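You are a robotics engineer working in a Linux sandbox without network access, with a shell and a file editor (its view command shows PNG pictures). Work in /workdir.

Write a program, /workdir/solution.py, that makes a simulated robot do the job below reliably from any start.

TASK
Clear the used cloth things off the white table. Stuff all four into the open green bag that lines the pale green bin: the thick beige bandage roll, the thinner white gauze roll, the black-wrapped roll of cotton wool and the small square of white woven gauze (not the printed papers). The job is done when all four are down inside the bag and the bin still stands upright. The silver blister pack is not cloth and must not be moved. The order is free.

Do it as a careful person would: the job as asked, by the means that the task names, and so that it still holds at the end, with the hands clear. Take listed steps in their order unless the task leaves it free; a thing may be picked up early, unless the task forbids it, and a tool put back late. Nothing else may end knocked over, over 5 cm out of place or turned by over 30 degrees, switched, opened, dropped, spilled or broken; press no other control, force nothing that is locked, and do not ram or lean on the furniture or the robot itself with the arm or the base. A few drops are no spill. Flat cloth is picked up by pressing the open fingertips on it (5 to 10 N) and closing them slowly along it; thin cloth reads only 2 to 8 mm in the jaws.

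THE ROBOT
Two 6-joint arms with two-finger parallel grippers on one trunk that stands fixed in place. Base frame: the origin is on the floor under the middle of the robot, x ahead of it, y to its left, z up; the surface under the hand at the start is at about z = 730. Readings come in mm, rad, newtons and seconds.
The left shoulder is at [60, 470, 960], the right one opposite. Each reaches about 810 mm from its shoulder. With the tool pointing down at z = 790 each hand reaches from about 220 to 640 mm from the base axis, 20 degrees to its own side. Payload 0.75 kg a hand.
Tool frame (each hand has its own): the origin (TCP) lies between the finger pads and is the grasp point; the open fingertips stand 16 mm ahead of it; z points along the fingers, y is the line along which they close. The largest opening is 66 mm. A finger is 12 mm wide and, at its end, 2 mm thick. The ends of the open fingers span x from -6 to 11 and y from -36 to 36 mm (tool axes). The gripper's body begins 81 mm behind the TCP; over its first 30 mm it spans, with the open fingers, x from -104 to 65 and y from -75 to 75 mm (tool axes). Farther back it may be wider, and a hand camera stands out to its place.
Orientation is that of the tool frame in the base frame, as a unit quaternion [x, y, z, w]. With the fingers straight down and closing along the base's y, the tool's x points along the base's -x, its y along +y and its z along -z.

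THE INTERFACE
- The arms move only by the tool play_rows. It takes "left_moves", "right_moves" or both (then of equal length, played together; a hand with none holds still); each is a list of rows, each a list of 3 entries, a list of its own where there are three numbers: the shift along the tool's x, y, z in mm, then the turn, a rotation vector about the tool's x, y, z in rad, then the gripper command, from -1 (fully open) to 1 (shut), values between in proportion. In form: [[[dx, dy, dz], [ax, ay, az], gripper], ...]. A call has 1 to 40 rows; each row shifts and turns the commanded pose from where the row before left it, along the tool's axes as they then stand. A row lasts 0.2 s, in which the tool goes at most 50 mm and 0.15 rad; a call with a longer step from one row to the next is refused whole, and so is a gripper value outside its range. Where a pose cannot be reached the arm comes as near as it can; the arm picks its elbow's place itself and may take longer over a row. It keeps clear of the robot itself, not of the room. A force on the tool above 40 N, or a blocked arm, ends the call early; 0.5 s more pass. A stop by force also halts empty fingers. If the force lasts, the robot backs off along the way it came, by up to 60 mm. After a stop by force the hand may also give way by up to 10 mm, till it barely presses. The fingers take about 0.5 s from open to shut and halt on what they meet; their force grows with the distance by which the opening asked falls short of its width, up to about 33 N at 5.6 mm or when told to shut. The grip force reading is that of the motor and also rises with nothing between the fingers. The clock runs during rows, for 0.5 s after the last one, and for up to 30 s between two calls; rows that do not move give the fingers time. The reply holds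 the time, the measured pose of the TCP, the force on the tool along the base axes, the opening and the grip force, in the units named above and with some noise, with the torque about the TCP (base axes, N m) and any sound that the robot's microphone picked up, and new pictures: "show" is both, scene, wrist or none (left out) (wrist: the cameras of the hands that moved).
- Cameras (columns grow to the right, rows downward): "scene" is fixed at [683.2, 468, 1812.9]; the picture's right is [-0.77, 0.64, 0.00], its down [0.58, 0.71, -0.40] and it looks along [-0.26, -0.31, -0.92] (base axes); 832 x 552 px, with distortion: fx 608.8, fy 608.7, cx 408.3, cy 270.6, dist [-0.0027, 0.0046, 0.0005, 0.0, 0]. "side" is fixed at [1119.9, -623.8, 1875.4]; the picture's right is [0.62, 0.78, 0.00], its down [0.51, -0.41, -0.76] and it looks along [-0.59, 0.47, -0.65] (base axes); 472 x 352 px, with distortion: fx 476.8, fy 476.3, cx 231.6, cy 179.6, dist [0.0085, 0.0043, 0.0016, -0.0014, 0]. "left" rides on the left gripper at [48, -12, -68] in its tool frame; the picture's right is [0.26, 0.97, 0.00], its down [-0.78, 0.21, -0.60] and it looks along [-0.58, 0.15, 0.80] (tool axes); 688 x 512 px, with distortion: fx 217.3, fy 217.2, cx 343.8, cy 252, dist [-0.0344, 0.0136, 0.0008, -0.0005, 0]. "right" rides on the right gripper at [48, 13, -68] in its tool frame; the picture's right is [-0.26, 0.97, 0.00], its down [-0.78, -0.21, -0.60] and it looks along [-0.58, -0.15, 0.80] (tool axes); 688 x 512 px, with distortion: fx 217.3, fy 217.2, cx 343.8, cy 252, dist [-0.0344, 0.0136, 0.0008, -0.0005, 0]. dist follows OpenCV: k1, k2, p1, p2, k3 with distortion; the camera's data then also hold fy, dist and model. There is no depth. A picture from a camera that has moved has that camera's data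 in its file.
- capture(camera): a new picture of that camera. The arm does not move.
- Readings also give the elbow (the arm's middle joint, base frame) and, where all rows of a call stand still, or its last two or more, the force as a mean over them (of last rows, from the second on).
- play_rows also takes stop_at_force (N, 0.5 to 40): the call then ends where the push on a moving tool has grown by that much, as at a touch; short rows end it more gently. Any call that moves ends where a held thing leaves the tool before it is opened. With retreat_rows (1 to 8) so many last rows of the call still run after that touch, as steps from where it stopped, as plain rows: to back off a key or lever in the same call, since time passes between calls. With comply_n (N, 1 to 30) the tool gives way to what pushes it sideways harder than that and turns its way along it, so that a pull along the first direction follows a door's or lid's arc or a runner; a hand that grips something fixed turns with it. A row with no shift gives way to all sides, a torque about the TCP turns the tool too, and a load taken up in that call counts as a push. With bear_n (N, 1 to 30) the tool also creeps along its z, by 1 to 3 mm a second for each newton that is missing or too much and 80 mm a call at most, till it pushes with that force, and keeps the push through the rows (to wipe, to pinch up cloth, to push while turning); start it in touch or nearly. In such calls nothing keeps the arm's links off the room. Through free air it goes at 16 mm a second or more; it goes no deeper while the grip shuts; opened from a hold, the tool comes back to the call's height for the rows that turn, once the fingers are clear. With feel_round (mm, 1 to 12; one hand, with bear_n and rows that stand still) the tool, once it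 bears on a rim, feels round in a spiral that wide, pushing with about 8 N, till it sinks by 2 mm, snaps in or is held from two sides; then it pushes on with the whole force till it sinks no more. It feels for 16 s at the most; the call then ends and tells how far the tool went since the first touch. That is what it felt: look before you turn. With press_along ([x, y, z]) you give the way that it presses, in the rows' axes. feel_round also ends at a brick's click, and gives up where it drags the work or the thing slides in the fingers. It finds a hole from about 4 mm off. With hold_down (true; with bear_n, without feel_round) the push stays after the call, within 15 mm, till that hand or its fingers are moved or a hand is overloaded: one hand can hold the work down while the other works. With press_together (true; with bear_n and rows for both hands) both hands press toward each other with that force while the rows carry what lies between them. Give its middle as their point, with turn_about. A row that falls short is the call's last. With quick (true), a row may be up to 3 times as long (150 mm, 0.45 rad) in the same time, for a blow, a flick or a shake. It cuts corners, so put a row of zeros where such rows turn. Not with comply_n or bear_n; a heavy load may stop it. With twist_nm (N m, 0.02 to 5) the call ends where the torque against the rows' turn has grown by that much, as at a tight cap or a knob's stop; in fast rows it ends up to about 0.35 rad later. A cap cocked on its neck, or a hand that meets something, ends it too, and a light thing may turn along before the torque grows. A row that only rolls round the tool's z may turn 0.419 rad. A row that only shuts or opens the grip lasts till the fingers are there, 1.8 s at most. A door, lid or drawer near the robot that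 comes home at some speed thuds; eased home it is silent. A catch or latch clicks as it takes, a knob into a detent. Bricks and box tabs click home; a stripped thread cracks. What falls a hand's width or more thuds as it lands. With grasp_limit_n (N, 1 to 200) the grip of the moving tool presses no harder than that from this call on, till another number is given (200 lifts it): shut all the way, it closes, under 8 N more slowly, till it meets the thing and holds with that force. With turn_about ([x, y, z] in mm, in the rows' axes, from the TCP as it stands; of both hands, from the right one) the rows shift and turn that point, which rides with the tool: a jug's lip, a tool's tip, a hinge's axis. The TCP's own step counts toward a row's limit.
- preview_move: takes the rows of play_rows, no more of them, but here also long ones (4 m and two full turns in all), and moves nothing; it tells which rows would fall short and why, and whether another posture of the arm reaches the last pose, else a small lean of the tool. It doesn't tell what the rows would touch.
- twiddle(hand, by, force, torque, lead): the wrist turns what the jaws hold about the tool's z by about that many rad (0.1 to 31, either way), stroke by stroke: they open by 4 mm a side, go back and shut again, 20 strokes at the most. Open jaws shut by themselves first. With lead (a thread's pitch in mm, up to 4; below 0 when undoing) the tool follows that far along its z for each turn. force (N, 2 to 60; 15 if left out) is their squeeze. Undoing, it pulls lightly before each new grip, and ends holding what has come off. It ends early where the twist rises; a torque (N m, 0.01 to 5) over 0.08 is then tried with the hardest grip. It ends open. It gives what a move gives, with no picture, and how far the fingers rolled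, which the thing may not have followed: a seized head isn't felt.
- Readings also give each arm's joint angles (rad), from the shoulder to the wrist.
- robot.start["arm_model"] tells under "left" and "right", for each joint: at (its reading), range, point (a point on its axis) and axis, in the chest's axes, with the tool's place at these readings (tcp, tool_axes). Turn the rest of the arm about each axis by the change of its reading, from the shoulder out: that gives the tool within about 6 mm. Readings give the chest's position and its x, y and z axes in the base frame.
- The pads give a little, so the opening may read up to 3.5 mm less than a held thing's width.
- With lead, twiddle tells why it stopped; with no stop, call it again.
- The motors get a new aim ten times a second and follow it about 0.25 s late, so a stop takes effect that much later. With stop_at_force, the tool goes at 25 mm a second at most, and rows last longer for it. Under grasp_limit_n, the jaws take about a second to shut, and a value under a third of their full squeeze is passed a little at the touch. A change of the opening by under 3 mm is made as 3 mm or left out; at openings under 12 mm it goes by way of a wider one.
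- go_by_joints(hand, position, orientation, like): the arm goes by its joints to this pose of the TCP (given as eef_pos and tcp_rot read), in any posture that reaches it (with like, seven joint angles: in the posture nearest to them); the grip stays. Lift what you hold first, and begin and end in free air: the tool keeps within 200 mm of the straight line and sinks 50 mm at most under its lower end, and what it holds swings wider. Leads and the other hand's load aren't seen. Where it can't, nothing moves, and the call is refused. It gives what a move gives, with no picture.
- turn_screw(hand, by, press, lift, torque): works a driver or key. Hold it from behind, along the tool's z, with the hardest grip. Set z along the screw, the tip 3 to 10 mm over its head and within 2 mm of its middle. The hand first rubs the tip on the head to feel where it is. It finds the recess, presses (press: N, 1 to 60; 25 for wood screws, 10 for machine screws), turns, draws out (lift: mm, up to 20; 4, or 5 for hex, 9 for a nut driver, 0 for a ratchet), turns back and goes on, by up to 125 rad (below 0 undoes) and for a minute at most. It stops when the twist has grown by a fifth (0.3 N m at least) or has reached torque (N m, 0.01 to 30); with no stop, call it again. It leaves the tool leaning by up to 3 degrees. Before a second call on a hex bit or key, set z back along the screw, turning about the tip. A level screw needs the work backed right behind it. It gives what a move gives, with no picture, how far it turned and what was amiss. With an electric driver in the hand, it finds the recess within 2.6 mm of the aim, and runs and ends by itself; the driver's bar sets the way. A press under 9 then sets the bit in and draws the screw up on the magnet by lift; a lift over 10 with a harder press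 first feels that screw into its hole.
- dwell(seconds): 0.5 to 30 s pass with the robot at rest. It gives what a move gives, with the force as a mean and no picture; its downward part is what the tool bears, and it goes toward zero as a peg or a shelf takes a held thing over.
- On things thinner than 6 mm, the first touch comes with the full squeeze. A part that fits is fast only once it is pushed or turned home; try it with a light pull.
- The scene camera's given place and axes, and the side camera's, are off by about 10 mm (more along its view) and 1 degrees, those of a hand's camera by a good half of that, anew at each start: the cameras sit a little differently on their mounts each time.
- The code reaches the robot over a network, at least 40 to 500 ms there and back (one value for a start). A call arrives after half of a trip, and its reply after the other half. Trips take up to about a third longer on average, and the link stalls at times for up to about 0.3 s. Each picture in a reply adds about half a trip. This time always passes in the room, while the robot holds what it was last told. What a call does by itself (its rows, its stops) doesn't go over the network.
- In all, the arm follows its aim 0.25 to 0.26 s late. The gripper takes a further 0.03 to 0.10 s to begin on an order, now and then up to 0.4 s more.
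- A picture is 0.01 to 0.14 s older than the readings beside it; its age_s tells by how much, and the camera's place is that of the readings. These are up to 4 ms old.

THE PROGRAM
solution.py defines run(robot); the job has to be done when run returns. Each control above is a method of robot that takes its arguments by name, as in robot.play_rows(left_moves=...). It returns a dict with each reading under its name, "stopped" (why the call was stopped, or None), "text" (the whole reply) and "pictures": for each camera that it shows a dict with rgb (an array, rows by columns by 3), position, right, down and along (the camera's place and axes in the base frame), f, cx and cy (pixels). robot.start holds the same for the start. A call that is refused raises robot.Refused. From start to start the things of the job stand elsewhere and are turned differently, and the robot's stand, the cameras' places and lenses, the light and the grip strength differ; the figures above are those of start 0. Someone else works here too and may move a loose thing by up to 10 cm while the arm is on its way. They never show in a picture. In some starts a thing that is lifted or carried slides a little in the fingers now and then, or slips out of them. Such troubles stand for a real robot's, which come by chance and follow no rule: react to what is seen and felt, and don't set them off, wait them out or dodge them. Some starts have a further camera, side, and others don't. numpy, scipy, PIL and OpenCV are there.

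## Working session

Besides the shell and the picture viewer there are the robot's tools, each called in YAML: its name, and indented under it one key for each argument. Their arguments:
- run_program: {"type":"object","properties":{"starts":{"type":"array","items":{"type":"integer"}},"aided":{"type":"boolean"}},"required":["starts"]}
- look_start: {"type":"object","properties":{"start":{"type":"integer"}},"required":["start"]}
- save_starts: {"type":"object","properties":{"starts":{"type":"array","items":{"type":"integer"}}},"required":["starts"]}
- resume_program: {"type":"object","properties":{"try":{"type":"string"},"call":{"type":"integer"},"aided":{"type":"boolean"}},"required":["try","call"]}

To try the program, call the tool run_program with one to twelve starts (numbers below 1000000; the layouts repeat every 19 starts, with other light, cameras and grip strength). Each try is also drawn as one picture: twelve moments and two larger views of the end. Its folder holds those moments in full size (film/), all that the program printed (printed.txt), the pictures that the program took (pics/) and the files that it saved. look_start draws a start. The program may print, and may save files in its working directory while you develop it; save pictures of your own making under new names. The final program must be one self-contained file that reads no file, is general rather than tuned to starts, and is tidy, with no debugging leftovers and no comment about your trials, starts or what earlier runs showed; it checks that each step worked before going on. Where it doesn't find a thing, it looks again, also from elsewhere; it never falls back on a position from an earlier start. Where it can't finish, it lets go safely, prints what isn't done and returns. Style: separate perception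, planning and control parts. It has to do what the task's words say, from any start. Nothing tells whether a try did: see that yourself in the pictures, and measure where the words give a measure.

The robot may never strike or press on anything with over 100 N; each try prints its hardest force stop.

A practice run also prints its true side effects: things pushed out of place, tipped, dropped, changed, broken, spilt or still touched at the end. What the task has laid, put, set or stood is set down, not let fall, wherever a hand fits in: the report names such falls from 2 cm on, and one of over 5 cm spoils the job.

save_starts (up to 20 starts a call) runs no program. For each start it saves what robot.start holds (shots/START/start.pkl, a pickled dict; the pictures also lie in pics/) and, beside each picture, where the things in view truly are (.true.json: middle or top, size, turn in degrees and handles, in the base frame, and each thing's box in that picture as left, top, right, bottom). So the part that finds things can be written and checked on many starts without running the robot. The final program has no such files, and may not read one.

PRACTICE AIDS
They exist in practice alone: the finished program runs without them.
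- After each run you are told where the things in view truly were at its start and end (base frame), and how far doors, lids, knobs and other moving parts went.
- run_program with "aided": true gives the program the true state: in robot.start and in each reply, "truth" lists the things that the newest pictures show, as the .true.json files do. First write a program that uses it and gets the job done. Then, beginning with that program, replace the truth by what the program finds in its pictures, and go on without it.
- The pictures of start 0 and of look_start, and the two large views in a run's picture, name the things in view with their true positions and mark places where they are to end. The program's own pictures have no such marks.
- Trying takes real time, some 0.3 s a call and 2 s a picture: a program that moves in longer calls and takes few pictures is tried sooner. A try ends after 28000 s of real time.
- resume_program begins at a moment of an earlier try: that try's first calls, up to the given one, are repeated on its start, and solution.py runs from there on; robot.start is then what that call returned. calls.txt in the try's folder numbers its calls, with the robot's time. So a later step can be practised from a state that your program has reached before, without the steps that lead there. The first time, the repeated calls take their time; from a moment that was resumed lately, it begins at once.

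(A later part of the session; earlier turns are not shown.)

```bash
cd /workdir; cat src/1_geometry.py src/2_calib.py
```

```text
"""Clear three cloth rolls and a gauze square off a table into a lined bin.

Lengths are in mm, angles in rad, places in the base frame.  The parts:

  Geometry    the arms' kinematics and the shapes of the things
  Perception  calibrates cameras and arms on the table, finds the bin and the things
  Planning    grasps, places of release and paths that keep clear of the bin
  Control     moves a hand along a path and works its fingers
  Task        picks and stows one thing after another, and checks each step
"""
from dataclasses import dataclass
from itertools import product

import cv2
import numpy as np
from scipy import optimize, sparse
from scipy.sparse.csgraph import dijkstra
from scipy.spatial.transform import Rotation, Slerp

# ======================================================================== Geometry

HANDS = ("left", "right")
TABLE_Z = 730.0
UP = np.array([0.0, 0.0, 1.0])
FULL_OPENING = 66.0
TIP_AHEAD = 16.0


def rotation(vector):
    return Rotation.from_rotvec(vector).as_matrix()


def rotation_vector(matrix):
    return Rotation.from_matrix(matrix).as_rotvec()


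def turn(axis, angle):
    """Rotation matrices about the x (0), y (1) or z (2) axis, for one angle or an array of them."""
    cos, sin = np.cos(angle), np.sin(angle)
    i, j = (axis + 1) % 3, (axis + 2) % 3
    matrix = np.zeros(np.shape(angle) + (3, 3))
    matrix[..., axis, axis] = 1
    matrix[..., i, i], matrix[..., j, j] = cos, cos
    matrix[..., i, j], matrix[..., j, i] = -sin, sin
    return matrix


def heading(angle):
    return turn(2, angle)[..., 0]


def unit(vectors):
    return vectors / np.linalg.norm(vectors, axis=-1, keepdims=True)


def downward(azimuth, lean=0.0, twist=0.0):
    """Tool axes: fingers down, leaning towards an azimuth, then twisted about themselves."""
    return turn(2, azimuth) @ turn(1, np.pi - lean) @ turn(2, twist)


def placed(points, origin, axes):
    """Points of a moving frame in the base frame, for one pose or an array of them."""
    return origin[..., None, :] + points @ np.swapaxes(axes, -1, -2)


def grid(*axes):
    """Every combination of the given values, one to a row."""
    return np.array(list(product(*axes)), float)


def shortfall(value, wanted):
    """Zero where a value is as large as wanted, growing to one where it is nil."""
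    return np.maximum(1 - value / wanted, 0)**2


def minimise(cost, low, high, first=1500, brood=300, rounds=8):
    """Evolutionary search within bounds; `cost` rates an array of rows.  Gives the best row and its cost."""
    random = np.random.default_rng(0)
    low, high = np.asarray(low, float), np.asarray(high, float)
    rows = random.uniform(low, high, (first, len(low)))
    costs = cost(rows)
    for spread, kept in zip(np.geomspace(0.15, 0.01, rounds), np.geomspace(40, 4, rounds)):
        best = np.argsort(costs)[:int(kept)]
        young = rows[random.choice(best, brood)] + random.normal(size=(brood, len(low))) * spread * (high - low)
        young = young.clip(low, high)
        rows, costs = np.vstack([rows[best], young]), np.append(costs[best], cost(young))
    return rows[np.argmin(costs)], costs.min()


class Chain:
    """Kinematics of one arm.  Its angles: waist, shoulder, elbow, forearm roll, wrist pitch, twist.

    A posture holds the true angles, which differ from the readings by `offsets`.
    """

    UPPER_ARM = np.array([59.55, 0.0, 300.0])
    FOREARM = 300.0
    WRIST_TO_TCP = 199.7
    LOWEST = np.array([-1.9, -1.2, 0.36, -1.9, 0.25, -2.8])
    HIGHEST = np.array([1.9, 1.17, 2.7, 1.9, 2.1, 2.8])

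    def __init__(self, hand, start):
        self.hand = hand
        model = start["arm_model"][hand]
        self.shoulder = np.add(start["chest position"], model["point"][1])
        side = np.sign(model["axis"][0][2])
        self.signs = np.array([side, 1, 1, side, 1, side])
        self.offsets = np.zeros(6)

    def angles(self, reading):
        return np.delete(reading[f"{self.hand}_joint angles"], 2) * self.signs

    def azimuth(self, point):
        return np.arctan2(point[1] - self.shoulder[1], point[0] - self.shoulder[0])

    def links(self, angles):
        """Elbow, TCP and the tool's axes, for one posture or an array of them."""
        q = np.moveaxis(angles, -1, 0)
        upper = turn(2, q[0]) @ turn(1, q[1])
        fore = upper @ turn(1, q[2])
        axes = fore @ turn(2, q[3]) @ turn(1, q[4]) @ turn(2, q[5])
        elbow = self.shoulder + upper @ self.UPPER_ARM
        return elbow, elbow + self.FOREARM * fore[..., 2] + self.WRIST_TO_TCP * axes[..., 2], axes

    def tool(self, angles):
        return self.links(angles)[1:]

    def solve(self, tcp, axes):
        """The elbow-up postures for these tool poses; beyond reach, the elbow comes out overstretched."""
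        wrist = tcp - self.WRIST_TO_TCP * axes[..., 2] - self.shoulder
        upper, crook = np.linalg.norm(self.UPPER_ARM), np.arctan2(self.UPPER_ARM[0], self.UPPER_ARM[2])
        span = np.linalg.norm(wrist, axis=-1)
        cosine = (span**2 - upper**2 - self.FOREARM**2) / (2 * upper * self.FOREARM)
        bend = np.arccos(np.clip(cosine, -1, 1)) - np.maximum(cosine - 1, 0)
        waist = np.arctan2(wrist[..., 1], wrist[..., 0])
        shoulder = (np.arccos(wrist[..., 2] / span) - crook
                    - np.arctan2(self.FOREARM * np.sin(bend), upper + self.FOREARM * np.cos(bend)))
        elbow = bend + crook
        rest = np.swapaxes(turn(2, waist) @ turn(1, shoulder + elbow), -1, -2) @ axes
        return np.stack([waist, shoulder, elbow, np.arctan2(rest[..., 1, 2], rest[..., 0, 2]),
                         np.arccos(np.clip(rest[..., 2, 2], -1, 1)),
                         np.arctan2(rest[..., 2, 1], -rest[..., 2, 0])], -1)

    def margin(self, postures):
        """How far postures keep off the joints' ends, the stretched elbow and the straight wrist."""
        readings = postures - self.offsets
        return np.minimum(readings - self.LOWEST, self.HIGHEST - readings).min(-1)


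def box_points(x, y, z, spacing=38.0):
    """Points all over the faces of a box with these ranges."""
    points = grid(*(np.linspace(*span, int(np.ceil(np.ptp(span) / spacing)) + 1) for span in (x, y, z)))
    return points[((points == points.min(0)) | (points == points.max(0))).any(1)]


FINGER_POINTS = np.concatenate([np.linspace(tip, root, 4) * (1, side, 1) for side in (-1, 1) for tip, root in (
    ((-6, 36, TIP_AHEAD), (-22, 60, -60)), ((11, 36, TIP_AHEAD), (26, 60, -60)))])
JAW_POINTS = grid((-8, 12), (-33, 33), (-40, -25, -10, 3, TIP_AHEAD))
HAND_POINTS = np.vstack([
    box_points((-25, 30), (-75, 75), (-108, -70)),                                      # the fingers' rail
    box_points((-108, -55), (-27, 27), (-138, -88)),                                    # the block on its back
    [(x, y, z) for x, z in ((57, -62), (67, -80), (55, -95)) for y in (-25, 25)]])      # the camera
LINK_RADII = np.concatenate([np.full(4, 42.0), np.full(9, 30.0), np.full(3, 36.0)])


def arm_points(chain, postures):
    """Points on the fingers and on the hand, and the middles of balls of LINK_RADII along the links."""
    elbow, tcp, axes = chain.links(postures)
    wrist, palm = (tcp - back * axes[..., 2] for back in (chain.WRIST_TO_TCP, 135))
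    links = [a + share * (b - a) for a, b, count in ((chain.shoulder, elbow, 4), (elbow, wrist, 10), (wrist, palm, 2))
             for share in np.linspace(0, 1, count + 1)[1:]]
    return placed(FINGER_POINTS, tcp, axes), placed(HAND_POINTS, tcp, axes), np.stack(links, -2)


@dataclass(frozen=True)
class Kind:
    name: str
    colour: str
    length: float
    width: float
    flat: bool = False

    @property
    def radius(self):
        return 1.0 if self.flat else self.width / 2


GAUZE = Kind("gauze roll", "pale", 70, 28)
SQUARE = Kind("gauze square", "pale", 70, 70, flat=True)
FOLDED = Kind("gauze square", "pale", 68, 44, flat=True)
BANDAGE = Kind("bandage roll", "brown", 77, 41)
COTTON = Kind("cotton wool roll", "black", 86, 33)
KINDS = GAUZE, SQUARE, FOLDED, BANDAGE, COTTON
BLISTER = Kind("blister pack", "dimpled", 66, 62, flat=True)


@dataclass
class Thing:
    """A thing that lies on the table, with the heading of its long side."""

    kind: Kind
    place: np.ndarray
    yaw: float
    score: float = 0.0

    @property
    def centre(self):
        return np.append(self.place, TABLE_Z + self.kind.radius)

    def spine(self):
        return self.centre + np.outer(np.linspace(-0.45, 0.45, 5) * self.kind.length, heading(self.yaw))

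    def local(self, points):
        return (points - self.centre) @ turn(2, self.yaw)

    def distance(self, points):
        along, across, up = np.moveaxis(self.local(points), -1, 0)
        return np.maximum(np.abs(along) - self.kind.length / 2, np.hypot(across, up) - self.kind.radius)


def rounded_box_distance(x, y, half_x, half_y, corner):
    x, y = np.abs(x) - half_x + corner, np.abs(y) - half_y + corner
    return np.hypot(np.maximum(x, 0), np.maximum(y, 0)) + np.minimum(np.maximum(x, y), 0) - corner


@dataclass
class Bin:
    """The tapering square bin; its handle hangs towards `yaw`, under the bag's loose skirt."""

    place: np.ndarray
    yaw: float

    FLOOR_Z, HEM_Z, PIVOT_Z, RIM_Z = TABLE_Z + np.array([6, 120, 222, 262])
    FOOT_HALF, RIM_HALF, SKIRT_HALF, CORNER = 93.0, 117.0, 132.0, 33.0
    HANDLE_REACH, HANDLE_SLOPE = 183.0, 0.383
    SKIRT_GIVE, FRINGE = 15.0, 3.0

    def _local(self, points):
        x, y = points[..., 0] - self.place[0], points[..., 1] - self.place[1]
        cos, sin = np.cos(self.yaw), np.sin(self.yaw)
        return cos * x + sin * y, np.abs(cos * y - sin * x), points[..., 2]

    def _wall(self, x, y, z):
        half = np.interp(z, (TABLE_Z, self.RIM_Z), (self.FOOT_HALF, self.RIM_HALF))
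        return rounded_box_distance(x, y, half, half, self.CORNER)

    def _skirt(self, x, y, z):
        drop = np.interp(z, (self.HEM_Z + 35, self.RIM_Z), (1, 0))
        half = self.RIM_HALF + drop * (self.SKIRT_HALF - self.RIM_HALF)
        bulge = drop * (self.HANDLE_REACH + 5 - self.SKIRT_HALF) / 2
        return rounded_box_distance(x - bulge, y, half + bulge, half, self.CORNER + 25 * drop)

    def _handle(self, x, y, z):
        return np.max([-x, x - self.HANDLE_REACH - 6, y - self.RIM_HALF - 4, 0.735 * x + 0.678 * y - 171,
                       0.93 * np.abs(z - self.PIVOT_Z + self.HANDLE_SLOPE * x) - 9], 0)

    def beside(self, points):
        """Level distance from the outside of the bin or, above its hem, of the skirt."""
        local = self._local(points)
        return np.where(local[2] < self.HEM_Z, self._wall(*local), self._skirt(*local))

    def inside(self, points):
        """Distance from the bag's walls, positive within them."""
        local = self._local(points)
        return -self._wall(*local) - np.interp(local[2], (TABLE_Z, self.RIM_Z), (4, 8))

    def distance(self, points):
        """Distance from whatever of the bin does not give way."""
        local = self._local(points)
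        skirt = np.maximum(self._skirt(*local), self.HEM_Z - local[2]) + self.SKIRT_GIVE
        block = np.min([self._wall(*local), skirt, self._handle(*local)], 0)
        return np.max([block, local[2] - self.RIM_Z, self.inside(points)], 0)


# ======================================================================== Perception

class TableGrid:
    """Square cells over a part of the table; rows run along x and columns along y."""

    def __init__(self, low, high, cell=1.0):
        self.low, self.cell = np.asarray(low, float), cell
        self.xy = np.stack(np.meshgrid(np.arange(low[0], high[0], cell), np.arange(low[1], high[1], cell),
                                       indexing="ij"), -1)

    def points(self, height):
        return np.dstack([self.xy, np.full(self.xy.shape[:2], height)])

    def place(self, pixels):
        return self.low + np.asarray(pixels, float)[..., ::-1] * self.cell


class View:
    """A picture with its lens and the best known pose of its camera."""

    def __init__(self, camera, picture):
        self.camera = camera
        self.rgb = np.ascontiguousarray(picture["rgb"], np.uint8)
        self.focal = np.array([picture["f"], picture.get("fy", picture["f"])])
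        self.centre = np.array([picture["cx"], picture["cy"]])
        self.distortion = np.array(picture.get("dist", np.zeros(5)), float)
        self.position = np.array(picture["position"], float)
        self.axes = Rotation.from_matrix(np.array([picture[k] for k in ("right", "down", "along")]).T).as_matrix()
        self.given = self.position, self.axes
        self.angles = self.opening = self.colours = None
        self.blocked = np.zeros(self.rgb.shape[:2], bool)

    def project(self, points):
        local = (points - self.position) @ self.axes
        x, y = np.moveaxis(np.clip(local[..., :2] / np.maximum(local[..., 2:], 1e-3), -3, 3), -1, 0)
        k1, k2, p1, p2, k3 = self.distortion
        r2 = x * x + y * y
        gain = 1 + r2 * (k1 + r2 * (k2 + r2 * k3))
        bent = np.stack([x * gain + 2 * p1 * x * y + p2 * (r2 + 2 * x * x),
                         y * gain + 2 * p2 * x * y + p1 * (r2 + 2 * y * y)], -1)
        return bent * self.focal + self.centre

    def rays(self, pixels):
        """Directions in the camera's own axes."""
        bent = ((np.asarray(pixels, float) - self.centre) / self.focal).reshape(-1, 1, 2)
        flat = cv2.undistortPointsIter(bent, np.eye(3), self.distortion, None, None, (3, 30, 1e-8))[:, 0]
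        return np.column_stack([flat, np.ones(len(flat))])

    def at_height(self, rays, height):
        ways = rays @ self.axes.T
        return self.position + ways * (height - self.position[2]) / ways[:, 2:]

    def sample(self, image, points):
        """An image's values at a 2-D array of points, and whether each point is in view."""
        pixels = self.project(points).astype(np.float32)
        column, row = pixels[..., 0], pixels[..., 1]
        free = np.uint8(~self.blocked)
        free[:2] = free[-2:] = free[:, :2] = free[:, -2:] = 0
        return (cv2.remap(image, column, row, cv2.INTER_LINEAR, borderMode=cv2.BORDER_REPLICATE),
                cv2.remap(free, column, row, cv2.INTER_NEAREST) > 0)

    def colour_at(self, colour, points):
        """A colour's share at points on the table, and each point's weight: nil if hidden, more if near."""
        values, seen = self.sample(np.dstack([getattr(self.colours, colour), self.colours.bag]), points)
        sharpness = np.minimum(self.focal[0] / np.linalg.norm(points - self.position, axis=-1), 1.5)
        return values[..., 0], sharpness * (seen & (values[..., 1] < 0.5))

    def block(self, points, radii):
        """Marks the pixels that balls round these points cover."""
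        mask = np.uint8(self.blocked)
        depths = (points - self.position) @ self.axes[:, 2]
        for pixel, radius, depth in zip(self.project(points), np.broadcast_to(radii, len(points)), depths):
            if depth > 1.2 * radius:
                cv2.circle(mask, np.int32(pixel).tolist(), int(radius * self.focal[0] / depth), 1, -1)
< truncated lines 349-379 >
...pale = (ramp(warm, 0.016, 0.038) * ramp(warm, 0.2, 0.13) * ramp(green - 0.3 * warm, 0.025, 0.01)
                     * ramp(light, 0.25, 0.42))
        self.brown = ramp(warm, 0.13, 0.2) * ramp(np.abs(green - 0.3 * warm), 0.09, 0.05) * ramp(light, 0.95, 0.75)
        self.black = ramp(light, 0.42, 0.28) * ramp(warm, 0.13, 0.06)
        self.green = ramp(green - 0.4 * np.maximum(warm, 0), 0.012, 0.04) * ramp(light, 0.12, 0.22)
        self.dimpled = ramp(np.sqrt(np.abs(cv2.cornerMinEigenVal(tones[..., 0], 5))), 0.014, 0.032)
        self.bag = np.float32(grown(cv2.GaussianBlur(self.green, (0, 0), 2) > 0.7, 5))

    @staticmethod
    def _table_tint(samples, known):
        """The table's lightness, its tint in the light, and how shade changes that."""
        if known is None:
            samples = samples[samples[:, 0] > np.percentile(samples[:, 0], 85) - 0.9]
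            samples = samples[samples[:, 2] < np.percentile(samples[:, 2], 15) + 0.035]
        else:
            alike = (np.abs(samples[:, 1:] - known[1]) < (0.028, 0.02)).all(1)
            samples = samples[alike & (samples[:, 0] > known[0] - 1)]
            if len(samples) < 1500:
                return known
        white = float(np.percentile(samples[:, 0], 70))
        shade = np.column_stack([np.ones(len(samples)), np.clip(white - samples[:, 0], 0, 0.7)])
        tint = np.vstack([np.median(samples[:, 1:], 0), (0, 0)])
        for tolerance in (0.03, 0.02, 0.012, 0.012):
            weights = 1 / (1 + ((samples[:, 1:] - shade @ tint)**2).sum(1) / tolerance**2)**2
            weighted = shade.T * weights
            tint = np.linalg.solve(weighted @ shade + np.diag([0, 0.002 * weights.sum()]), weighted @ samples[:, 1:])
        return white, tint[0], tint[1]


class Landmarks:
    """Marks on the table and on the bag's floor in one view, described as seen from straight above."""

    AREA = TableGrid((260, -650), (950, 650), 1.25)
    FINDER = cv2.SIFT_create(contrastThreshold=0.012)

    def __init__(self, view):
        self.view = view
        points = self.AREA.points(TABLE_Z)
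        top, seen = view.sample(view.brightness(), points)
        seen &= np.linalg.norm(self.AREA.xy - view.position[:2], axis=-1) < 3 * (view.position[2] - TABLE_Z)
        # Black lines belong to the room's floor or to things that stand out of the table's plane.
        usable = np.uint8(~grown(~seen, 7) & ~grown(seen & (top <= 0.3), 21))
        top = np.uint8(np.clip(top * 190, 0, 255))
        found = self.FINDER.detect(top, usable)
        upright = [cv2.KeyPoint(*k.pt, k.size, 0, k.response, k.octave) for k in {k.pt: k for k in found}.values()]
        upright, self.looks = self.FINDER.compute(top, upright)
        self.rays, self.heights = np.zeros((0, 3)), np.zeros(0)
        if upright:
            places = np.column_stack([self.AREA.place([k.pt for k in upright]), np.full(len(upright), TABLE_Z)])
            self.rays = view.rays(view.project(places))
            in_bag = view.sample(cv2.blur(view.colours.green, (9, 9)), places[None])[0][0] > 0.8
            self.heights = np.where(in_bag, Bin.FLOOR_Z, TABLE_Z)

    def match(self, other, within):
        """Both views' rays to the marks that they show in one level plane, and the marks' heights."""
        if min(len(self.rays), len(other.rays)) < 8:
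            return None
        mine, theirs = (side.view.at_height(side.rays, TABLE_Z)[:, :2] for side in (self, other))
        near = np.uint8(np.linalg.norm(mine[:, None] - theirs, axis=-1) < within + 30)
        pairs = np.array([(two[0].queryIdx, two[0].trainIdx)
                          for two in cv2.BFMatcher().knnMatch(self.looks, other.looks, k=2, mask=near)
                          if len(two) == 2 and two[0].distance < min(0.8 * two[1].distance, 260)], int).reshape(-1, 2)
        pairs = pairs[np.linalg.norm(mine[pairs[:, 0]] - theirs[pairs[:, 1]], axis=1) < within]
        if len(pairs) < 8:
            return None
        warp, agree = cv2.estimateAffine2D(mine[pairs[:, 0]], theirs[pairs[:, 1]],
                                           ransacReprojThreshold=2 + within / 40)
        if warp is None or agree.sum() < 7 or np.abs(warp[:, :2] - np.eye(2)).max() > 0.04 + within / 800:
            return None
        pairs = pairs[agree.ravel() > 0]
        pairs = pairs[np.unique(np.linspace(0, len(pairs) - 1, 50).astype(int))]
        return self.rays[pairs[:, 0]], other.rays[pairs[:, 1]], self.heights[pairs[:, 0]]


def finger_mask(brightness):
    """The dark shapes that rise from the foot of a hand camera's picture."""
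    dark = cv2.morphologyEx(np.uint8(brightness < 0.42), cv2.MORPH_OPEN, np.ones((3, 3)))
    dark[:150] = 0
    _, labels = cv2.connectedComponents(dark)
    return np.isin(labels, np.setdiff1d(labels[-40], 0))


def fingertip_pixels(brightness, expected):
    """The leading corners of the two open fingers, searched for round their expected pixels."""
    rows, columns = np.nonzero(finger_mask(brightness))
    corners = []
    for (column, row), inward in zip(expected, (1, -1)):
        near = np.hypot(columns - column, rows - row) < 60
        if not near.any():
            return None
        best = np.argmax(inward * columns[near] - 1.3 * rows[near])
        corner = np.float32([[columns[near][best], rows[near][best]]])
        corners.append(cv2.cornerSubPix(np.clip(brightness, 0.25, 0.6), corner, (5, 5), (-1, -1), (3, 30, 0.01))[0])
    return np.array(corners) if np.abs(np.array(corners) - expected).max() < 50 else None


class Calibration:
    """Finds where the cameras and the hands truly are by making all pictures agree on the table.

    Unknowns, in blocks of six: each fixed camera's pose, each arm's joint offsets, each hand
    camera's seat on its mount, and the play that is left over in each picture from a hand.
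    """

    FIXED_SPREAD = np.array([10, 10, 14, 0.015, 0.015, 0.015])
    JOINT_SPREAD = np.radians([1.5, 1.5, 2, 3, 4, 4])
    MOUNT_SPREAD = np.array([5, 5, 6, 0.01, 0.01, 0.01])
    PLAY_SPREAD = np.array([1.6, 1.6, 1.6, 0.006, 0.006, 0.006])
    TIP_CORNERS = np.array([[5.0, -33.0, TIP_AHEAD], [5.0, 33.0, TIP_AHEAD]])

    def __init__(self, chains):
        self.chains = chains
        self.values, self.spreads = {}, {}
        self.mounts, self.open_views, self.tip_rays = {}, {hand: [] for hand in HANDS}, {}
        self.marks, self.anchors, self.matches, self.tints = [], [], {}, {}
        for hand in HANDS:
            self._declare(("joints", hand), self.JOINT_SPREAD)
            self._declare(("mount", hand), self.MOUNT_SPREAD)

    def _declare(self, key, spread):
        self.values.setdefault(key, np.zeros(6))
        self.spreads[key] = spread

    def views(self, reading, hold=None, anchor=False):
        """Posed views of a reading's pictures, which also refine the calibration."""
        views = [self._view(camera, reading, hold) for camera in reading["pictures"]]
        tolerance = (20 if self.anchors else 40) if anchor else 4
        for view in views:
            self._add(view, anchor)
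        self._solve(tolerance)
        return views

    def _view(self, camera, reading, hold):
        view = View(camera, reading["pictures"][camera])
        if camera in HANDS:
            view.angles, view.opening = self.chains[camera].angles(reading), reading[f"{camera}_opening"]
            alike = self.open_views[camera] if view.opening > FULL_OPENING - 1.5 else []
            fingers = np.uint8(finger_mask(np.max(alike + [view.brightness()], 0)))
            view.blocked = grown(cv2.morphologyEx(fingers, cv2.MORPH_CLOSE, np.ones((21, 21))), 7)
            tcp, axes = self.chains[camera].tool(view.angles)
            self.mounts.setdefault(camera, ((view.position - tcp) @ axes, axes.T @ view.axes))
            self._declare(view, self.PLAY_SPREAD)
        else:
            self._declare(camera, self.FIXED_SPREAD)
        view.position, view.axes = self._pose(view, self._unknowns(view))
        for hand, chain in self.chains.items():
            posture = chain.angles(reading) + chain.offsets
            if hand != camera:
                fingers, palm, links = arm_points(chain, posture)
                view.block(np.vstack([fingers, palm]), 28)
                view.block(links, LINK_RADII + 22)
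            if hold and hold.hand == hand:
                view.block(placed(hold.points, *chain.tool(posture)), hold.radius + 10)
        view.colours = Colours(view, self.tints.get(camera))
        self.tints[camera] = view.colours.tint
        return view

    def _add(self, view, anchor):
        """Ties a view to the anchor views and the latest one; an anchor stays for all later views."""
        marks = Landmarks(view)
        for other in self.anchors + [last for last in self.marks[-1:] if last not in self.anchors]:
            rays = marks.match(other, 130 if anchor and other.view.camera != view.camera else 25)
            if rays:
                self.matches[view, other.view] = rays
        self.marks.append(marks)
        if anchor:
            self.anchors.append(marks)
            if view.camera in HANDS and view.opening > FULL_OPENING - 1.5:
                self._find_fingertips(view)

    def _find_fingertips(self, view):
        self.open_views[view.camera].append(view.brightness())
        tcp, axes = self.chains[view.camera].tool(view.angles)
        local = (tcp + self.TIP_CORNERS @ axes.T - view.given[0]) @ view.given[1]
        expected = local[:, :2] / local[:, 2:] * view.focal + view.centre
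        pixels = fingertip_pixels(np.max(self.open_views[view.camera], 0), expected)
        if pixels is not None:
            self.tip_rays[view.camera] = view.rays(pixels)

    @staticmethod
    def _keys(view):
        return [("joints", view.camera), ("mount", view.camera), view] if view.camera in HANDS else [view.camera]

    def _unknowns(self, view):
        return np.concatenate([self.values[key] for key in self._keys(view)])

    def _seat(self, hand, error):
        place, axes = self.mounts[hand]
        return place + error[..., :3], rotation(error[..., 3:]) @ axes

    def _tool(self, view, unknowns):
        tcp, axes = self.chains[view.camera].tool(view.angles + unknowns[..., :6])
        return tcp + unknowns[..., 12:15], rotation(unknowns[..., 15:]) @ axes

    def _pose(self, view, unknowns):
        if view.camera not in HANDS:
            return view.given[0] + unknowns[..., :3], rotation(unknowns[..., 3:]) @ view.given[1]
        tcp, axes = self._tool(view, unknowns)
        place, seat = self._seat(view.camera, unknowns[..., 6:12])
        return tcp + (axes @ place[..., None])[..., 0], axes @ seat

    def _tip_misfit(self, hand, error):
        place, axes = self._seat(hand, error)
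        local = (self.TIP_CORNERS - place) @ axes
        return (local[:, :2] / local[:, 2:] - self.tip_rays[hand][:, :2]).ravel() / 0.003

    @staticmethod
    def _mark_misfit(positions, ways, focals, heights):
        """How far apart pairs of rays meet their marks' level, in pixels."""
        reach = ways * (heights[:, None] - positions[..., 2:]) / ways[..., 2:]
        ends, pixel_size = positions + reach, np.linalg.norm(reach, axis=-1) / focals
        return (ends[0] - ends[1])[:, :2] / np.hypot(*pixel_size)[:, None]

    def _mark_equations(self, views, tolerance):
        """Weighted misfits of all matched marks, and their slopes by the views' poses."""
        index = np.array([np.concatenate([np.full(len(rays[0]), views.index(pair[side]))
                                          for pair, rays in self.matches.items()]) for side in (0, 1)])
        ways = np.array([np.concatenate([rays[side] @ pair[side].axes.T for pair, rays in self.matches.items()])
                         for side in (0, 1)])
        positions = np.array([view.position for view in views])[index]
        focals = np.array([view.focal[0] for view in views])[index]
        heights = np.concatenate([match[2] for match in self.matches.values()])
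        misfit = self._mark_misfit(positions, ways, focals, heights)
        slopes = np.zeros(misfit.shape + (2, 6))
        for side, k in product((0, 1), range(6)):
            nudged, step = [positions.copy(), ways.copy()], np.eye(3)[k % 3] * 1e-5
            nudged[k // 3][side] += step if k < 3 else np.cross(step, ways[side])
            slopes[:, :, side, k] = (self._mark_misfit(*nudged, focals, heights) - misfit) / 1e-5
        weight = 0.7 / np.sqrt(1 + (misfit**2).sum(1) / tolerance**2)
        columns = np.broadcast_to(6 * index.T[:, None, :, None] + np.arange(6), slopes.shape)
        matrix = sparse.csr_matrix(((slopes * weight[:, None, None, None]).ravel(), columns.ravel(),
                                    np.arange(0, slopes.size + 1, 12)), shape=(misfit.size, 6 * len(views)))
        return matrix, (misfit * weight[:, None]).ravel()

    def _solve(self, tolerance):
        """Gauss-Newton steps that heed ever smaller misfits only, so that false matches drop out."""
        views = [marks.view for marks in self.marks]
        keys = list(dict.fromkeys(key for view in views for key in self._keys(view)))
        block = {key: np.arange(6 * i, 6 * i + 6) for i, key in enumerate(keys)}
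        stiffness = np.concatenate([self.spreads[key] for key in keys])**-2.0
        while tolerance > 0.25:
            normal, gradient = np.diag(stiffness), stiffness * np.concatenate([self.values[key] for key in keys])
            if self.matches:
                by_unknowns = np.zeros((6 * len(views), 6 * len(keys)))
                for i, view in enumerate(views):
                    unknowns = self._unknowns(view)
                    position, axes = self._pose(view, unknowns + 1e-5 * np.eye(len(unknowns)))
                    change = np.hstack([position - view.position, rotation_vector(axes @ view.axes.T)])
                    by_unknowns[6 * i:6 * i + 6, np.concatenate([block[k] for k in self._keys(view)])] = change.T / 1e-5
                slopes, misfit = self._mark_equations(views, max(tolerance, 0.6))
                normal += by_unknowns.T @ ((slopes.T @ slopes) @ by_unknowns)
                gradient += by_unknowns.T @ (slopes.T @ misfit)
            for hand in self.tip_rays:
                error, rows = self.values["mount", hand], block["mount", hand]
                slopes = optimize.approx_fprime(error, lambda e: self._tip_misfit(hand, e), 1e-6)
                normal[np.ix_(rows, rows)] += slopes.T @ slopes
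                gradient[rows] += slopes.T @ self._tip_misfit(hand, error)
            step = np.linalg.solve(normal, gradient)
            for key in keys:
                self.values[key] = self.values[key] - step[block[key]]
            for view in views:
                view.position, view.axes = self._pose(view, self._unknowns(view))
            tolerance *= 0.7
        for hand, chain in self.chains.items():
            chain.offsets = self.values["joints", hand]
```

```bash
cd /workdir; cat src/4_find.py src/6_plan.py
```

```text
class Outline:
    """Sample points just inside a kind's outline, and in four strips just outside it."""

    def __init__(self, kind):
        self.kind = kind
        wide = kind.width / 2
        lengthwise, crosswise = np.linspace(-1, 1, 7), np.linspace(2.5 - wide, wide - 2.5, 5)
        parts = [grid(lengthwise, crosswise, [-3])]
        parts += [grid(0.9 * lengthwise, side * (wide + np.array([4, 9])), [0]) for side in (-1, 1)]
        parts += [grid([end], crosswise, [4, 9]) for end in (-1, 1)]
        self.lengthwise, self.crosswise, self.beyond = np.vstack(parts).T[..., None]
        self.bulge = np.sqrt(np.maximum(kind.radius**2 - self.crosswise**2, 0))
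        self.parts = np.repeat(np.eye(5), [len(part) for part in parts], 0)

    def points(self, rows, camera):
        """The points for rows of x, y and yaw, where a camera at this position sees the outline."""
        centre = np.column_stack([rows[:, :2], np.full(len(rows), TABLE_Z + self.kind.radius)])[:, None]
        along, sight = heading(rows[:, 2:]), UP if self.kind.flat else camera - centre
        across, long = unit(np.cross(along, sight)), self.kind.length / 2
        # An end face that is in view belongs to the outline, but for the white ones of the cotton wool.
        ahead = (sight * along).sum(-1, keepdims=True)
        face = np.sign(ahead) * (np.abs(ahead) > long) * (self.kind is not COTTON)
        forward = self.bulge * (1 - face**2 - face * self.lengthwise)
        return (centre + self.lengthwise * (long * along + self.beyond * unit(np.cross(sight, across)))
                + self.crosswise * across + forward * np.cross(across, along))

    def match(self, rows, views):
        """Near one where the kind's colour fills the outline and ends there; less if much is hidden."""
        filled, seen = 0, 0
        for view in views:
            values, weights = view.colour_at(self.kind.colour, self.points(rows, view.position))
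            filled, seen = filled + values * weights, seen + weights
        doubt = 0.02 * self.parts.sum(0)
        share = (filled @ self.parts + doubt * (0, 0.5, 0.5, 0.5, 0.5)) / (seen @ self.parts + doubt)
        hidden = (seen == 0) @ self.parts[:, 0] / self.parts[:, 0].sum()
        return share[:, 0] - np.sort(share[:, 1:]) @ (0.15, 0.15, 0.4, 0.3) - hidden**2


def find_things(views, kinds, bin_, area, least):
    """The best match of at least `least` for each name, within an area of the table."""
    matches = []
    for kind in kinds:
        points = area.points(TABLE_Z + kind.radius)
        filled, seen = 0, 0.02
        for view in views:
            values, weights = view.colour_at(kind.colour, points)
            filled, seen = filled + values * weights, seen + weights
        share, size = np.float32(filled / seen), np.sqrt(kind.length * kind.width) / area.cell
        blobs = cv2.GaussianBlur(share, (0, 0), size / 4) - cv2.GaussianBlur(share, (0, 0), size / 1.6)
        peaks = (blobs == cv2.dilate(blobs, np.ones((7, 7)))) & (blobs > 0.12) & (bin_.beside(points) > 5)
        outline = Outline(kind)
        for x, y in area.xy[peaks][np.argsort(-blobs[peaks])[:6]]:
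            best, cost = minimise(lambda rows: -outline.match(rows, views), (x - 22, y - 22, -0.3),
                                  (x + 22, y + 22, np.pi + 0.3), first=400, brood=80)
            matches.append(Thing(kind, best[:2], best[2], -cost))
    found = {}
    for thing in sorted(matches, key=lambda match: -match.score):
        taken = any(np.linalg.norm(thing.place - other.place) < 25 for other in found.values())
        if thing.score >= least and not taken:
            found.setdefault(thing.kind.name, thing)
    return found


def find_bin(views, known=None):
    """The bin that best fits the bag's green, and the share that misfits; a `known` one tells the handle's side."""
    area = TableGrid((100, -500), (850, 850), 5.0)
    samples = [view.sample(view.colours.green, area.points(Bin.RIM_Z)) for view in views]
    share = sum(values * seen for values, seen in samples) / (0.3 + sum(seen for _, seen in samples))
    share = cv2.GaussianBlur(np.float32(share), (0, 0), 16)
    place = area.xy.reshape(-1, 2)[np.argmax(share)]

    heights = Bin.RIM_Z - np.array([0, 35, 70, 105, 140, 200, 260])
    slack = np.array([0, 6, 12, 16, 22, 10, 10])[:, None]
    window = TableGrid(place - 270, place + 270, 5.0).points(Bin.RIM_Z)
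    rays, shares = [], []
    for view in views:
        colours = view.colours
        values, seen = view.sample(np.dstack([colours.green, colours.pale + colours.brown + colours.black]), window)
        stretch = (heights - view.position[2]) / (Bin.RIM_Z - view.position[2])
        rays.append(view.position + (window[seen] - view.position) * stretch[:, None, None])
        shares.append(values[seen])
    rays, (green, covered) = np.concatenate(rays, 1), np.concatenate(shares).T

    def misfit(pose, softness, every):
        """The rim is stiff, but the skirt may hang anywhere within its slack."""
        beside = Bin(pose[:2], pose[2]).beside(rays[:, ::every]) - Bin.FRINGE
        bounds = np.array([(beside + slack)[:5].min(0), (beside - slack).min(0)])
        surely, perhaps = 0.5 - 0.5 * np.tanh(bounds / softness)
        return green[::every] - np.clip(green[::every], surely - covered[::every], perhaps)

    def fit(poses, softness, every):
        return min((optimize.least_squares(misfit, pose, x_scale=(100, 100, 1), args=(softness, every), xtol=1e-3,
                                           ftol=1e-4) for pose in poses), key=lambda found: found.cost)

    if known:
        best = fit([(*start, known.yaw + swing) for start in (place, known.place) for swing in (-0.3, 0.3)], 8, 5)
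    else:
        best = fit([(*place, yaw) for yaw in np.radians(np.arange(0, 360, 30))], 12, 7)
        best = fit([best.x + (0, 0, yaw) for yaw in np.radians([0, 90, 180, 270])], 5, 3)
    best = fit([best.x], 2.5, 1)
    return Bin(best.x[:2], best.x[2]), 2 * best.cost / max(green.sum(), 1)


def bag_contents(views, bin_):
    """The largest area that each of the things' colours covers on the bag's floor, as seen through its mouth."""
    floor = TableGrid(bin_.place - 130, bin_.place + 130, 2.0)
    points = floor.points(Bin.FLOOR_Z + 15)
    areas = {kind.colour: 0.0 for kind in KINDS}
    for view in views:
        mouth = points + (view.position - points) * (Bin.RIM_Z - points[..., 2:]) / (view.position[2] - points[..., 2:])
        within = (bin_.inside(points) > 0) & (bin_.inside(mouth) > 10) & (view.position[2] > Bin.RIM_Z)
        for colour, area in areas.items():
            values, seen = view.sample(getattr(view.colours, colour), points)
            areas[colour] = max(area, floor.cell**2 * values[seen & within].sum())
    return areas

# ======================================================================== Planning

@dataclass
class Stroke:
    """A straight way for a hand, from free air down to where it takes or leaves a thing."""

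    tcp: np.ndarray
    axes: np.ndarray
    back: np.ndarray
    cost: float

    def at(self, share):
        return self.tcp + share * self.back

    def entry(self, chain):
        """The posture at the stroke's upper end."""
        return chain.solve(self.at(1), self.axes)


@dataclass
class Hold:
    """A thing in a hand, as a row of balls in the tool's frame."""

    hand: str
    thing: Thing
    grasp: Stroke

    @property
    def points(self):
        if self.thing.kind.flat:
            return np.array([[-15.0, 0, TIP_AHEAD], [15.0, 0, TIP_AHEAD]])
        return (self.thing.spine() - self.grasp.tcp) @ self.grasp.axes

    @property
    def radius(self):
        return 20.0 if self.thing.kind.flat else self.thing.kind.radius


class Space:
    """The room that an arm has between the bin, the rolls, the blister pack and whatever else is on the table."""

    LOW_CLUTTER, TALL_CLUTTER = 45.0, 220.0
    ROOMY = 50.0

    def __init__(self, bin_, things, blister):
        self.bin, self.things, self.blister = bin_, things, blister

    def bin_clearance(self, chain, postures, hold=None):
        fingers, hand, links = arm_points(chain, postures)
        parts = [(fingers, 0), (hand, 0), (links, LINK_RADII)]
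        if hold:
            parts.append((placed(hold.points, *chain.tool(postures)), hold.radius))
        return np.min([(self.bin.distance(points) - radius).min(-1) for points, radius in parts], 0)

    def table_clearance(self, chain, postures, kind):
        """The hand's room beside the rolls of other kinds, and its height over the table."""
        fingers, hand, _ = arm_points(chain, postures)
        both, height = np.concatenate([fingers, hand], -2), hand[..., 2].min(-1) - TABLE_Z
        return np.min([height + 20] + [thing.distance(both).min(-1) for thing in self.things
                                       if thing.kind != kind and not thing.kind.flat], 0), height

    def blister_clearance(self, tcp, axes):
        """The fingers' room by the blister pack; their height over it counts for more, being better known."""
        if self.blister is None:
            return np.inf
        along, across, up = np.moveaxis(self.blister.local(placed(FINGER_POINTS, tcp, axes)), -1, 0)
        beside = rounded_box_distance(along, across, BLISTER.length / 2, BLISTER.width / 2, 0)
        return np.maximum(beside, 2.5 * (up - 3)).min(-1)

    def travel_clearance(self, chain, postures, hold, ends):
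        """Room on the way: away from its ends, the hand passes over anything that may stand there."""
        points = np.concatenate(arm_points(chain, postures)[:2], -2)
        away = np.min([np.linalg.norm(points[..., :2] - end[:2], axis=-1) for end in ends], 0)
        above = points[..., 2] - TABLE_Z - np.interp(away, (130, 380), (self.LOW_CLUTTER, self.TALL_CLUTTER))
        return np.minimum(above.min(-1), self.bin_clearance(chain, postures, hold))

    def route(self, chain, start, goal, hold=None):
        """A short way between two postures, with as much room round it as can be had, or None."""
        for seed, room in enumerate((self.ROOMY, 35, 25, 15, 8)):
            path = self._route(chain, np.array([start, goal]), hold, room, np.random.default_rng(seed))
            if path is not None:
                return path
        return None

    def _route(self, chain, ends, hold, room, random):
        """The shortest way through a net of random postures that has this room, or gains it from its ends on."""
        places = chain.tool(ends)[0]
        room_at_ends = self.travel_clearance(chain, ends, hold, places)

        def leg(a, b):
            return np.linspace(a, b, int(np.abs(b - a).max() / 0.05) + 2)

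        def roomy(postures):
            from_ends = np.abs(postures[:, None, :5] - ends[:, :5]).max(-1)
            need = np.minimum((room_at_ends + room * from_ends).min(1), room) - 4
            return self.travel_clearance(chain, postures, hold, places) >= need

        nodes = ends[0] + random.uniform(-0.2, 1.2, (1500, 1)).clip(0, 1) * (ends[1] - ends[0])
        nodes += random.normal(size=nodes.shape) * (0.3, 0.35, 0.35, 0.2, 0.3, 0.2) * random.uniform(0.2, 1, (1500, 1))
        nodes = nodes[chain.margin(nodes) > 0]
        nodes = np.vstack([ends, nodes[roomy(nodes)][:200]])
        marks = np.hstack([chain.tool(nodes)[0], 120 * nodes])
        lengths = np.linalg.norm(marks[:, None] - marks, axis=-1) + 25
        if hold:        # better a detour than to carry a thing out over the table's near edge
            lengths += 8 * np.maximum(places[:, 0].min() - marks[:, 0], 0)
        for _ in range(600):
            before = dijkstra(lengths, indices=1, return_predecessors=True)[1]
            if before[0] < 0:
                break
            path = [0]
            while path[-1] != 1:
                path.append(before[path[-1]])
            legs = {(i, j): leg(nodes[i], nodes[j]) for i, j in zip(path, path[1:])}
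            blocked = [pair for pair, postures in legs.items() if not roomy(postures).all()]
            if not blocked:
                return np.vstack(list(legs.values()))
            for i, j in blocked:
                lengths[i, j] = lengths[j, i] = np.inf
        return None


def straight(chain, start, end):
    """Postures along the straight line between two tool poses."""
    share = np.linspace(0, 1, 17)[1:]
    axes = Slerp([0, 1], Rotation.from_matrix([start[1], end[1]]))(share).as_matrix()
    return chain.solve(start[0] + np.outer(share, end[0] - start[0]), axes)


TIP_HEIGHT = 7.0
STROKE_LENGTH = 100.0
UNFIT = 100.0


def unfit(*reserves):
    """A prohibitive cost wherever one of the reserves is negative, sloping towards where none is."""
    lack = sum(np.maximum(-reserve, 0) for reserve in reserves)
    return np.where(lack > 0, UNFIT + lack, 0)


def pinch_poses(thing, rows):
    """Poses with both fingertips on a flat thing, and how awkward they are."""
    yaw, lean = rows.T
    axes = downward(yaw, lean)
    tcp = thing.centre - axes @ (2.5, 0, TIP_AHEAD) + 8.5 * np.abs(np.sin(lean))[:, None] * UP
    narrowness = 1 - thing.kind.width / thing.kind.length
    return tcp, axes, 3 * lean**2 + 4 * narrowness * np.sin(yaw - thing.yaw)**2


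def grip_poses(thing, rows):
    """Poses with the open fingers on both sides of a roll, and how awkward they are."""
    way, lean, tilt, skew, slide, extra = rows.T
    upright = turn(2, thing.yaw + np.pi * np.round(way) + skew) @ turn(0, tilt)
    axes = upright @ turn(1, np.pi - lean)
    tcp = thing.centre + np.outer(slide * thing.kind.length, heading(thing.yaw))
    rise = np.maximum(TABLE_Z + TIP_HEIGHT - placed(FINGER_POINTS, tcp, axes)[..., 2].min(1), 0) / np.cos(tilt) + extra
    tcp += rise[:, None] * upright[..., 2]
    bite = TIP_AHEAD * np.cos(lean) + 6 * np.abs(np.sin(lean)) - rise
    leeway = thing.distance(placed(JAW_POINTS, tcp, axes)).min(1)
    return tcp, axes, (1.2 * lean**2 + 5 * tilt**2 + 3 * skew**2 + 10 * slide**2 + 3 * shortfall(bite, 10)
                       + 3 * shortfall(leeway, 12) + unfit(bite - 2, leeway - 3))


def rate_strokes(chain, space, kind, tcp, axes, back, awkwardness):
    """The cost of strokes down to the table: their awkwardness, strained postures and lack of room."""
    postures = np.stack([chain.solve(tcp + share * back, axes) for share in (0, 0.3, 0.65, 1)], 1)
    margin = chain.margin(postures).min(1)
    cost = (awkwardness + shortfall(margin.clip(0), 0.2) + 0.12 * postures[:, 0, 3]**2 + 0.04 * postures[:, 0, 5]**2
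            + 4 * shortfall(space.blister_clearance(tcp, axes), 18) + unfit(100 * margin))
    fit = cost < UNFIT
    by_bin = space.bin_clearance(chain, postures[fit]).min(1)
    by_rolls, height = np.min(space.table_clearance(chain, postures[fit], kind), -1)
    cost[fit] += (4 * shortfall(by_bin, 45) + 2 * shortfall(by_rolls, 18) + 2 * shortfall(height, 40)
                  + unfit(by_bin - 3, by_rolls - 2, height - 8))
    return cost + 50 * ~fit


def best_stroke(strokes, rate, low, high, **effort):
    """The cheapest of the strokes that rows within bounds stand for, or None if none is fit."""
    best, cost = minimise(rate, low, high, **effort)
    return Stroke(*(part[0] for part in strokes(best[None])[:3]), cost) if cost < UNFIT else None


def plan_grasp(chain, space, thing, near=None):
    """The best way for a hand down to a thing, or None; `near` is a posture to stay close to."""
    if thing.kind.flat:
        poses, low, high = pinch_poses, (-np.pi, -0.7), (np.pi, 0.7)
    else:
        poses, low, high = grip_poses, (0, -1.08, -0.38, -0.6, -0.33, 0), (1, 1.08, 0.38, 0.6, 0.33, 8)

    def strokes(rows):
        tcp, axes, awkwardness = poses(thing, rows[:, 1:])
        back = STROKE_LENGTH * unit(rows[:, :1] * UP - axes[..., 2])
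        detour = 0 if near is None else np.linalg.norm(chain.solve(tcp + back, axes) - near, axis=1)
        return tcp, axes, back, awkwardness + 0.2 * np.abs(rows[:, 0]) + detour

    return best_stroke(strokes, lambda rows: rate_strokes(chain, space, thing.kind, *strokes(rows)),
                       (-0.2, *low), (1.5, *high), first=12000, rounds=10)


def plan_set_down(chain, space, hold, spots):
    """The way to lay a held thing on one of these free spots, well away from the bin, or None."""
    spots = np.array(spots)

    def strokes(rows):
        centre = np.column_stack([spots[np.int32(rows[:, 0])], np.full(len(rows), hold.thing.centre[2])])
        spin = turn(2, rows[:, 1])
        tcp = centre + spin @ (hold.grasp.tcp - hold.thing.centre)
        awkwardness = 3 * shortfall(space.bin.beside(centre), 220) + centre[:, 0] / 100
        return tcp, spin @ hold.grasp.axes, spin @ hold.grasp.back, awkwardness

    return best_stroke(strokes, lambda rows: rate_strokes(chain, space, hold.thing.kind, *strokes(rows)),
                       (0, -1.5), (len(spots) - 1e-6, 1.5))


def plan_release(chain, space, hold, used):
    """The way down into the bag that brings a held thing nearest to its floor, apart from the `used` places."""
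    bin_ = space.bin
    top = bin_.RIM_Z + Space.ROOMY + 10

    def strokes(rows):
        yaw, lean, tilt, x, y, gap = rows.T
        axes = turn(2, chain.azimuth(bin_.place)) @ turn(0, tilt) @ downward(0 * yaw, lean, yaw)
        below = hold.radius - (hold.points @ axes[:, 2].T).min(0)
        bottom = bin_.FLOOR_Z + gap
        tcp = np.column_stack([bin_.place[0] + x, bin_.place[1] + y, bottom + below])
        return tcp, axes, np.outer(top - bottom, UP)

    def rate(rows):
        tcp, axes, back = strokes(rows)
        postures = np.stack([chain.solve(tcp + share * back, axes) for share in (0, 0.2, 0.5, 1)], 1)
        room = space.bin_clearance(chain, postures, hold).min(1)
        crowding = sum(shortfall(np.linalg.norm(tcp[:, :2] - place[:2], axis=1), 60) for place in used)
        return (6 * shortfall(room, 26) + rows[:, 5] / 20 + 0.06 * rows[:, 0]**2 + 0.5 * crowding
                + unfit(room - 6, 100 * chain.margin(postures).min(1)))

    return best_stroke(strokes, rate, (-2.6, -0.2, -0.2, -45, -45, 0), (2.6, 0.2, 0.2, 45, 45, 170), rounds=12)


def plan_look(chain, space, place, twist=0.0, distance=380.0):
    """A posture with room round it in which the fingers point at a place on the table, or None."""
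    target = np.append(place, TABLE_Z)

    def postures(rows):
        axes = downward(chain.azimuth(target) + rows[:, 0], rows[:, 1], twist)
        return chain.solve(target - distance * rows[:, 2:] * axes[..., 2], axes)

    def rate(rows):
        room = space.travel_clearance(chain, postures(rows), None, [target])
        return (((rows - (0, 0.2, 1))**2).sum(1)
                + unfit(100 * (chain.margin(postures(rows)) - 0.1), room - Space.ROOMY))

    best, cost = minimise(rate, (-0.8, -0.3, 0.6), (0.8, 1.0, 1.5), first=600, brood=100)
    return postures(best[None])[0] if cost < UNFIT else None
```

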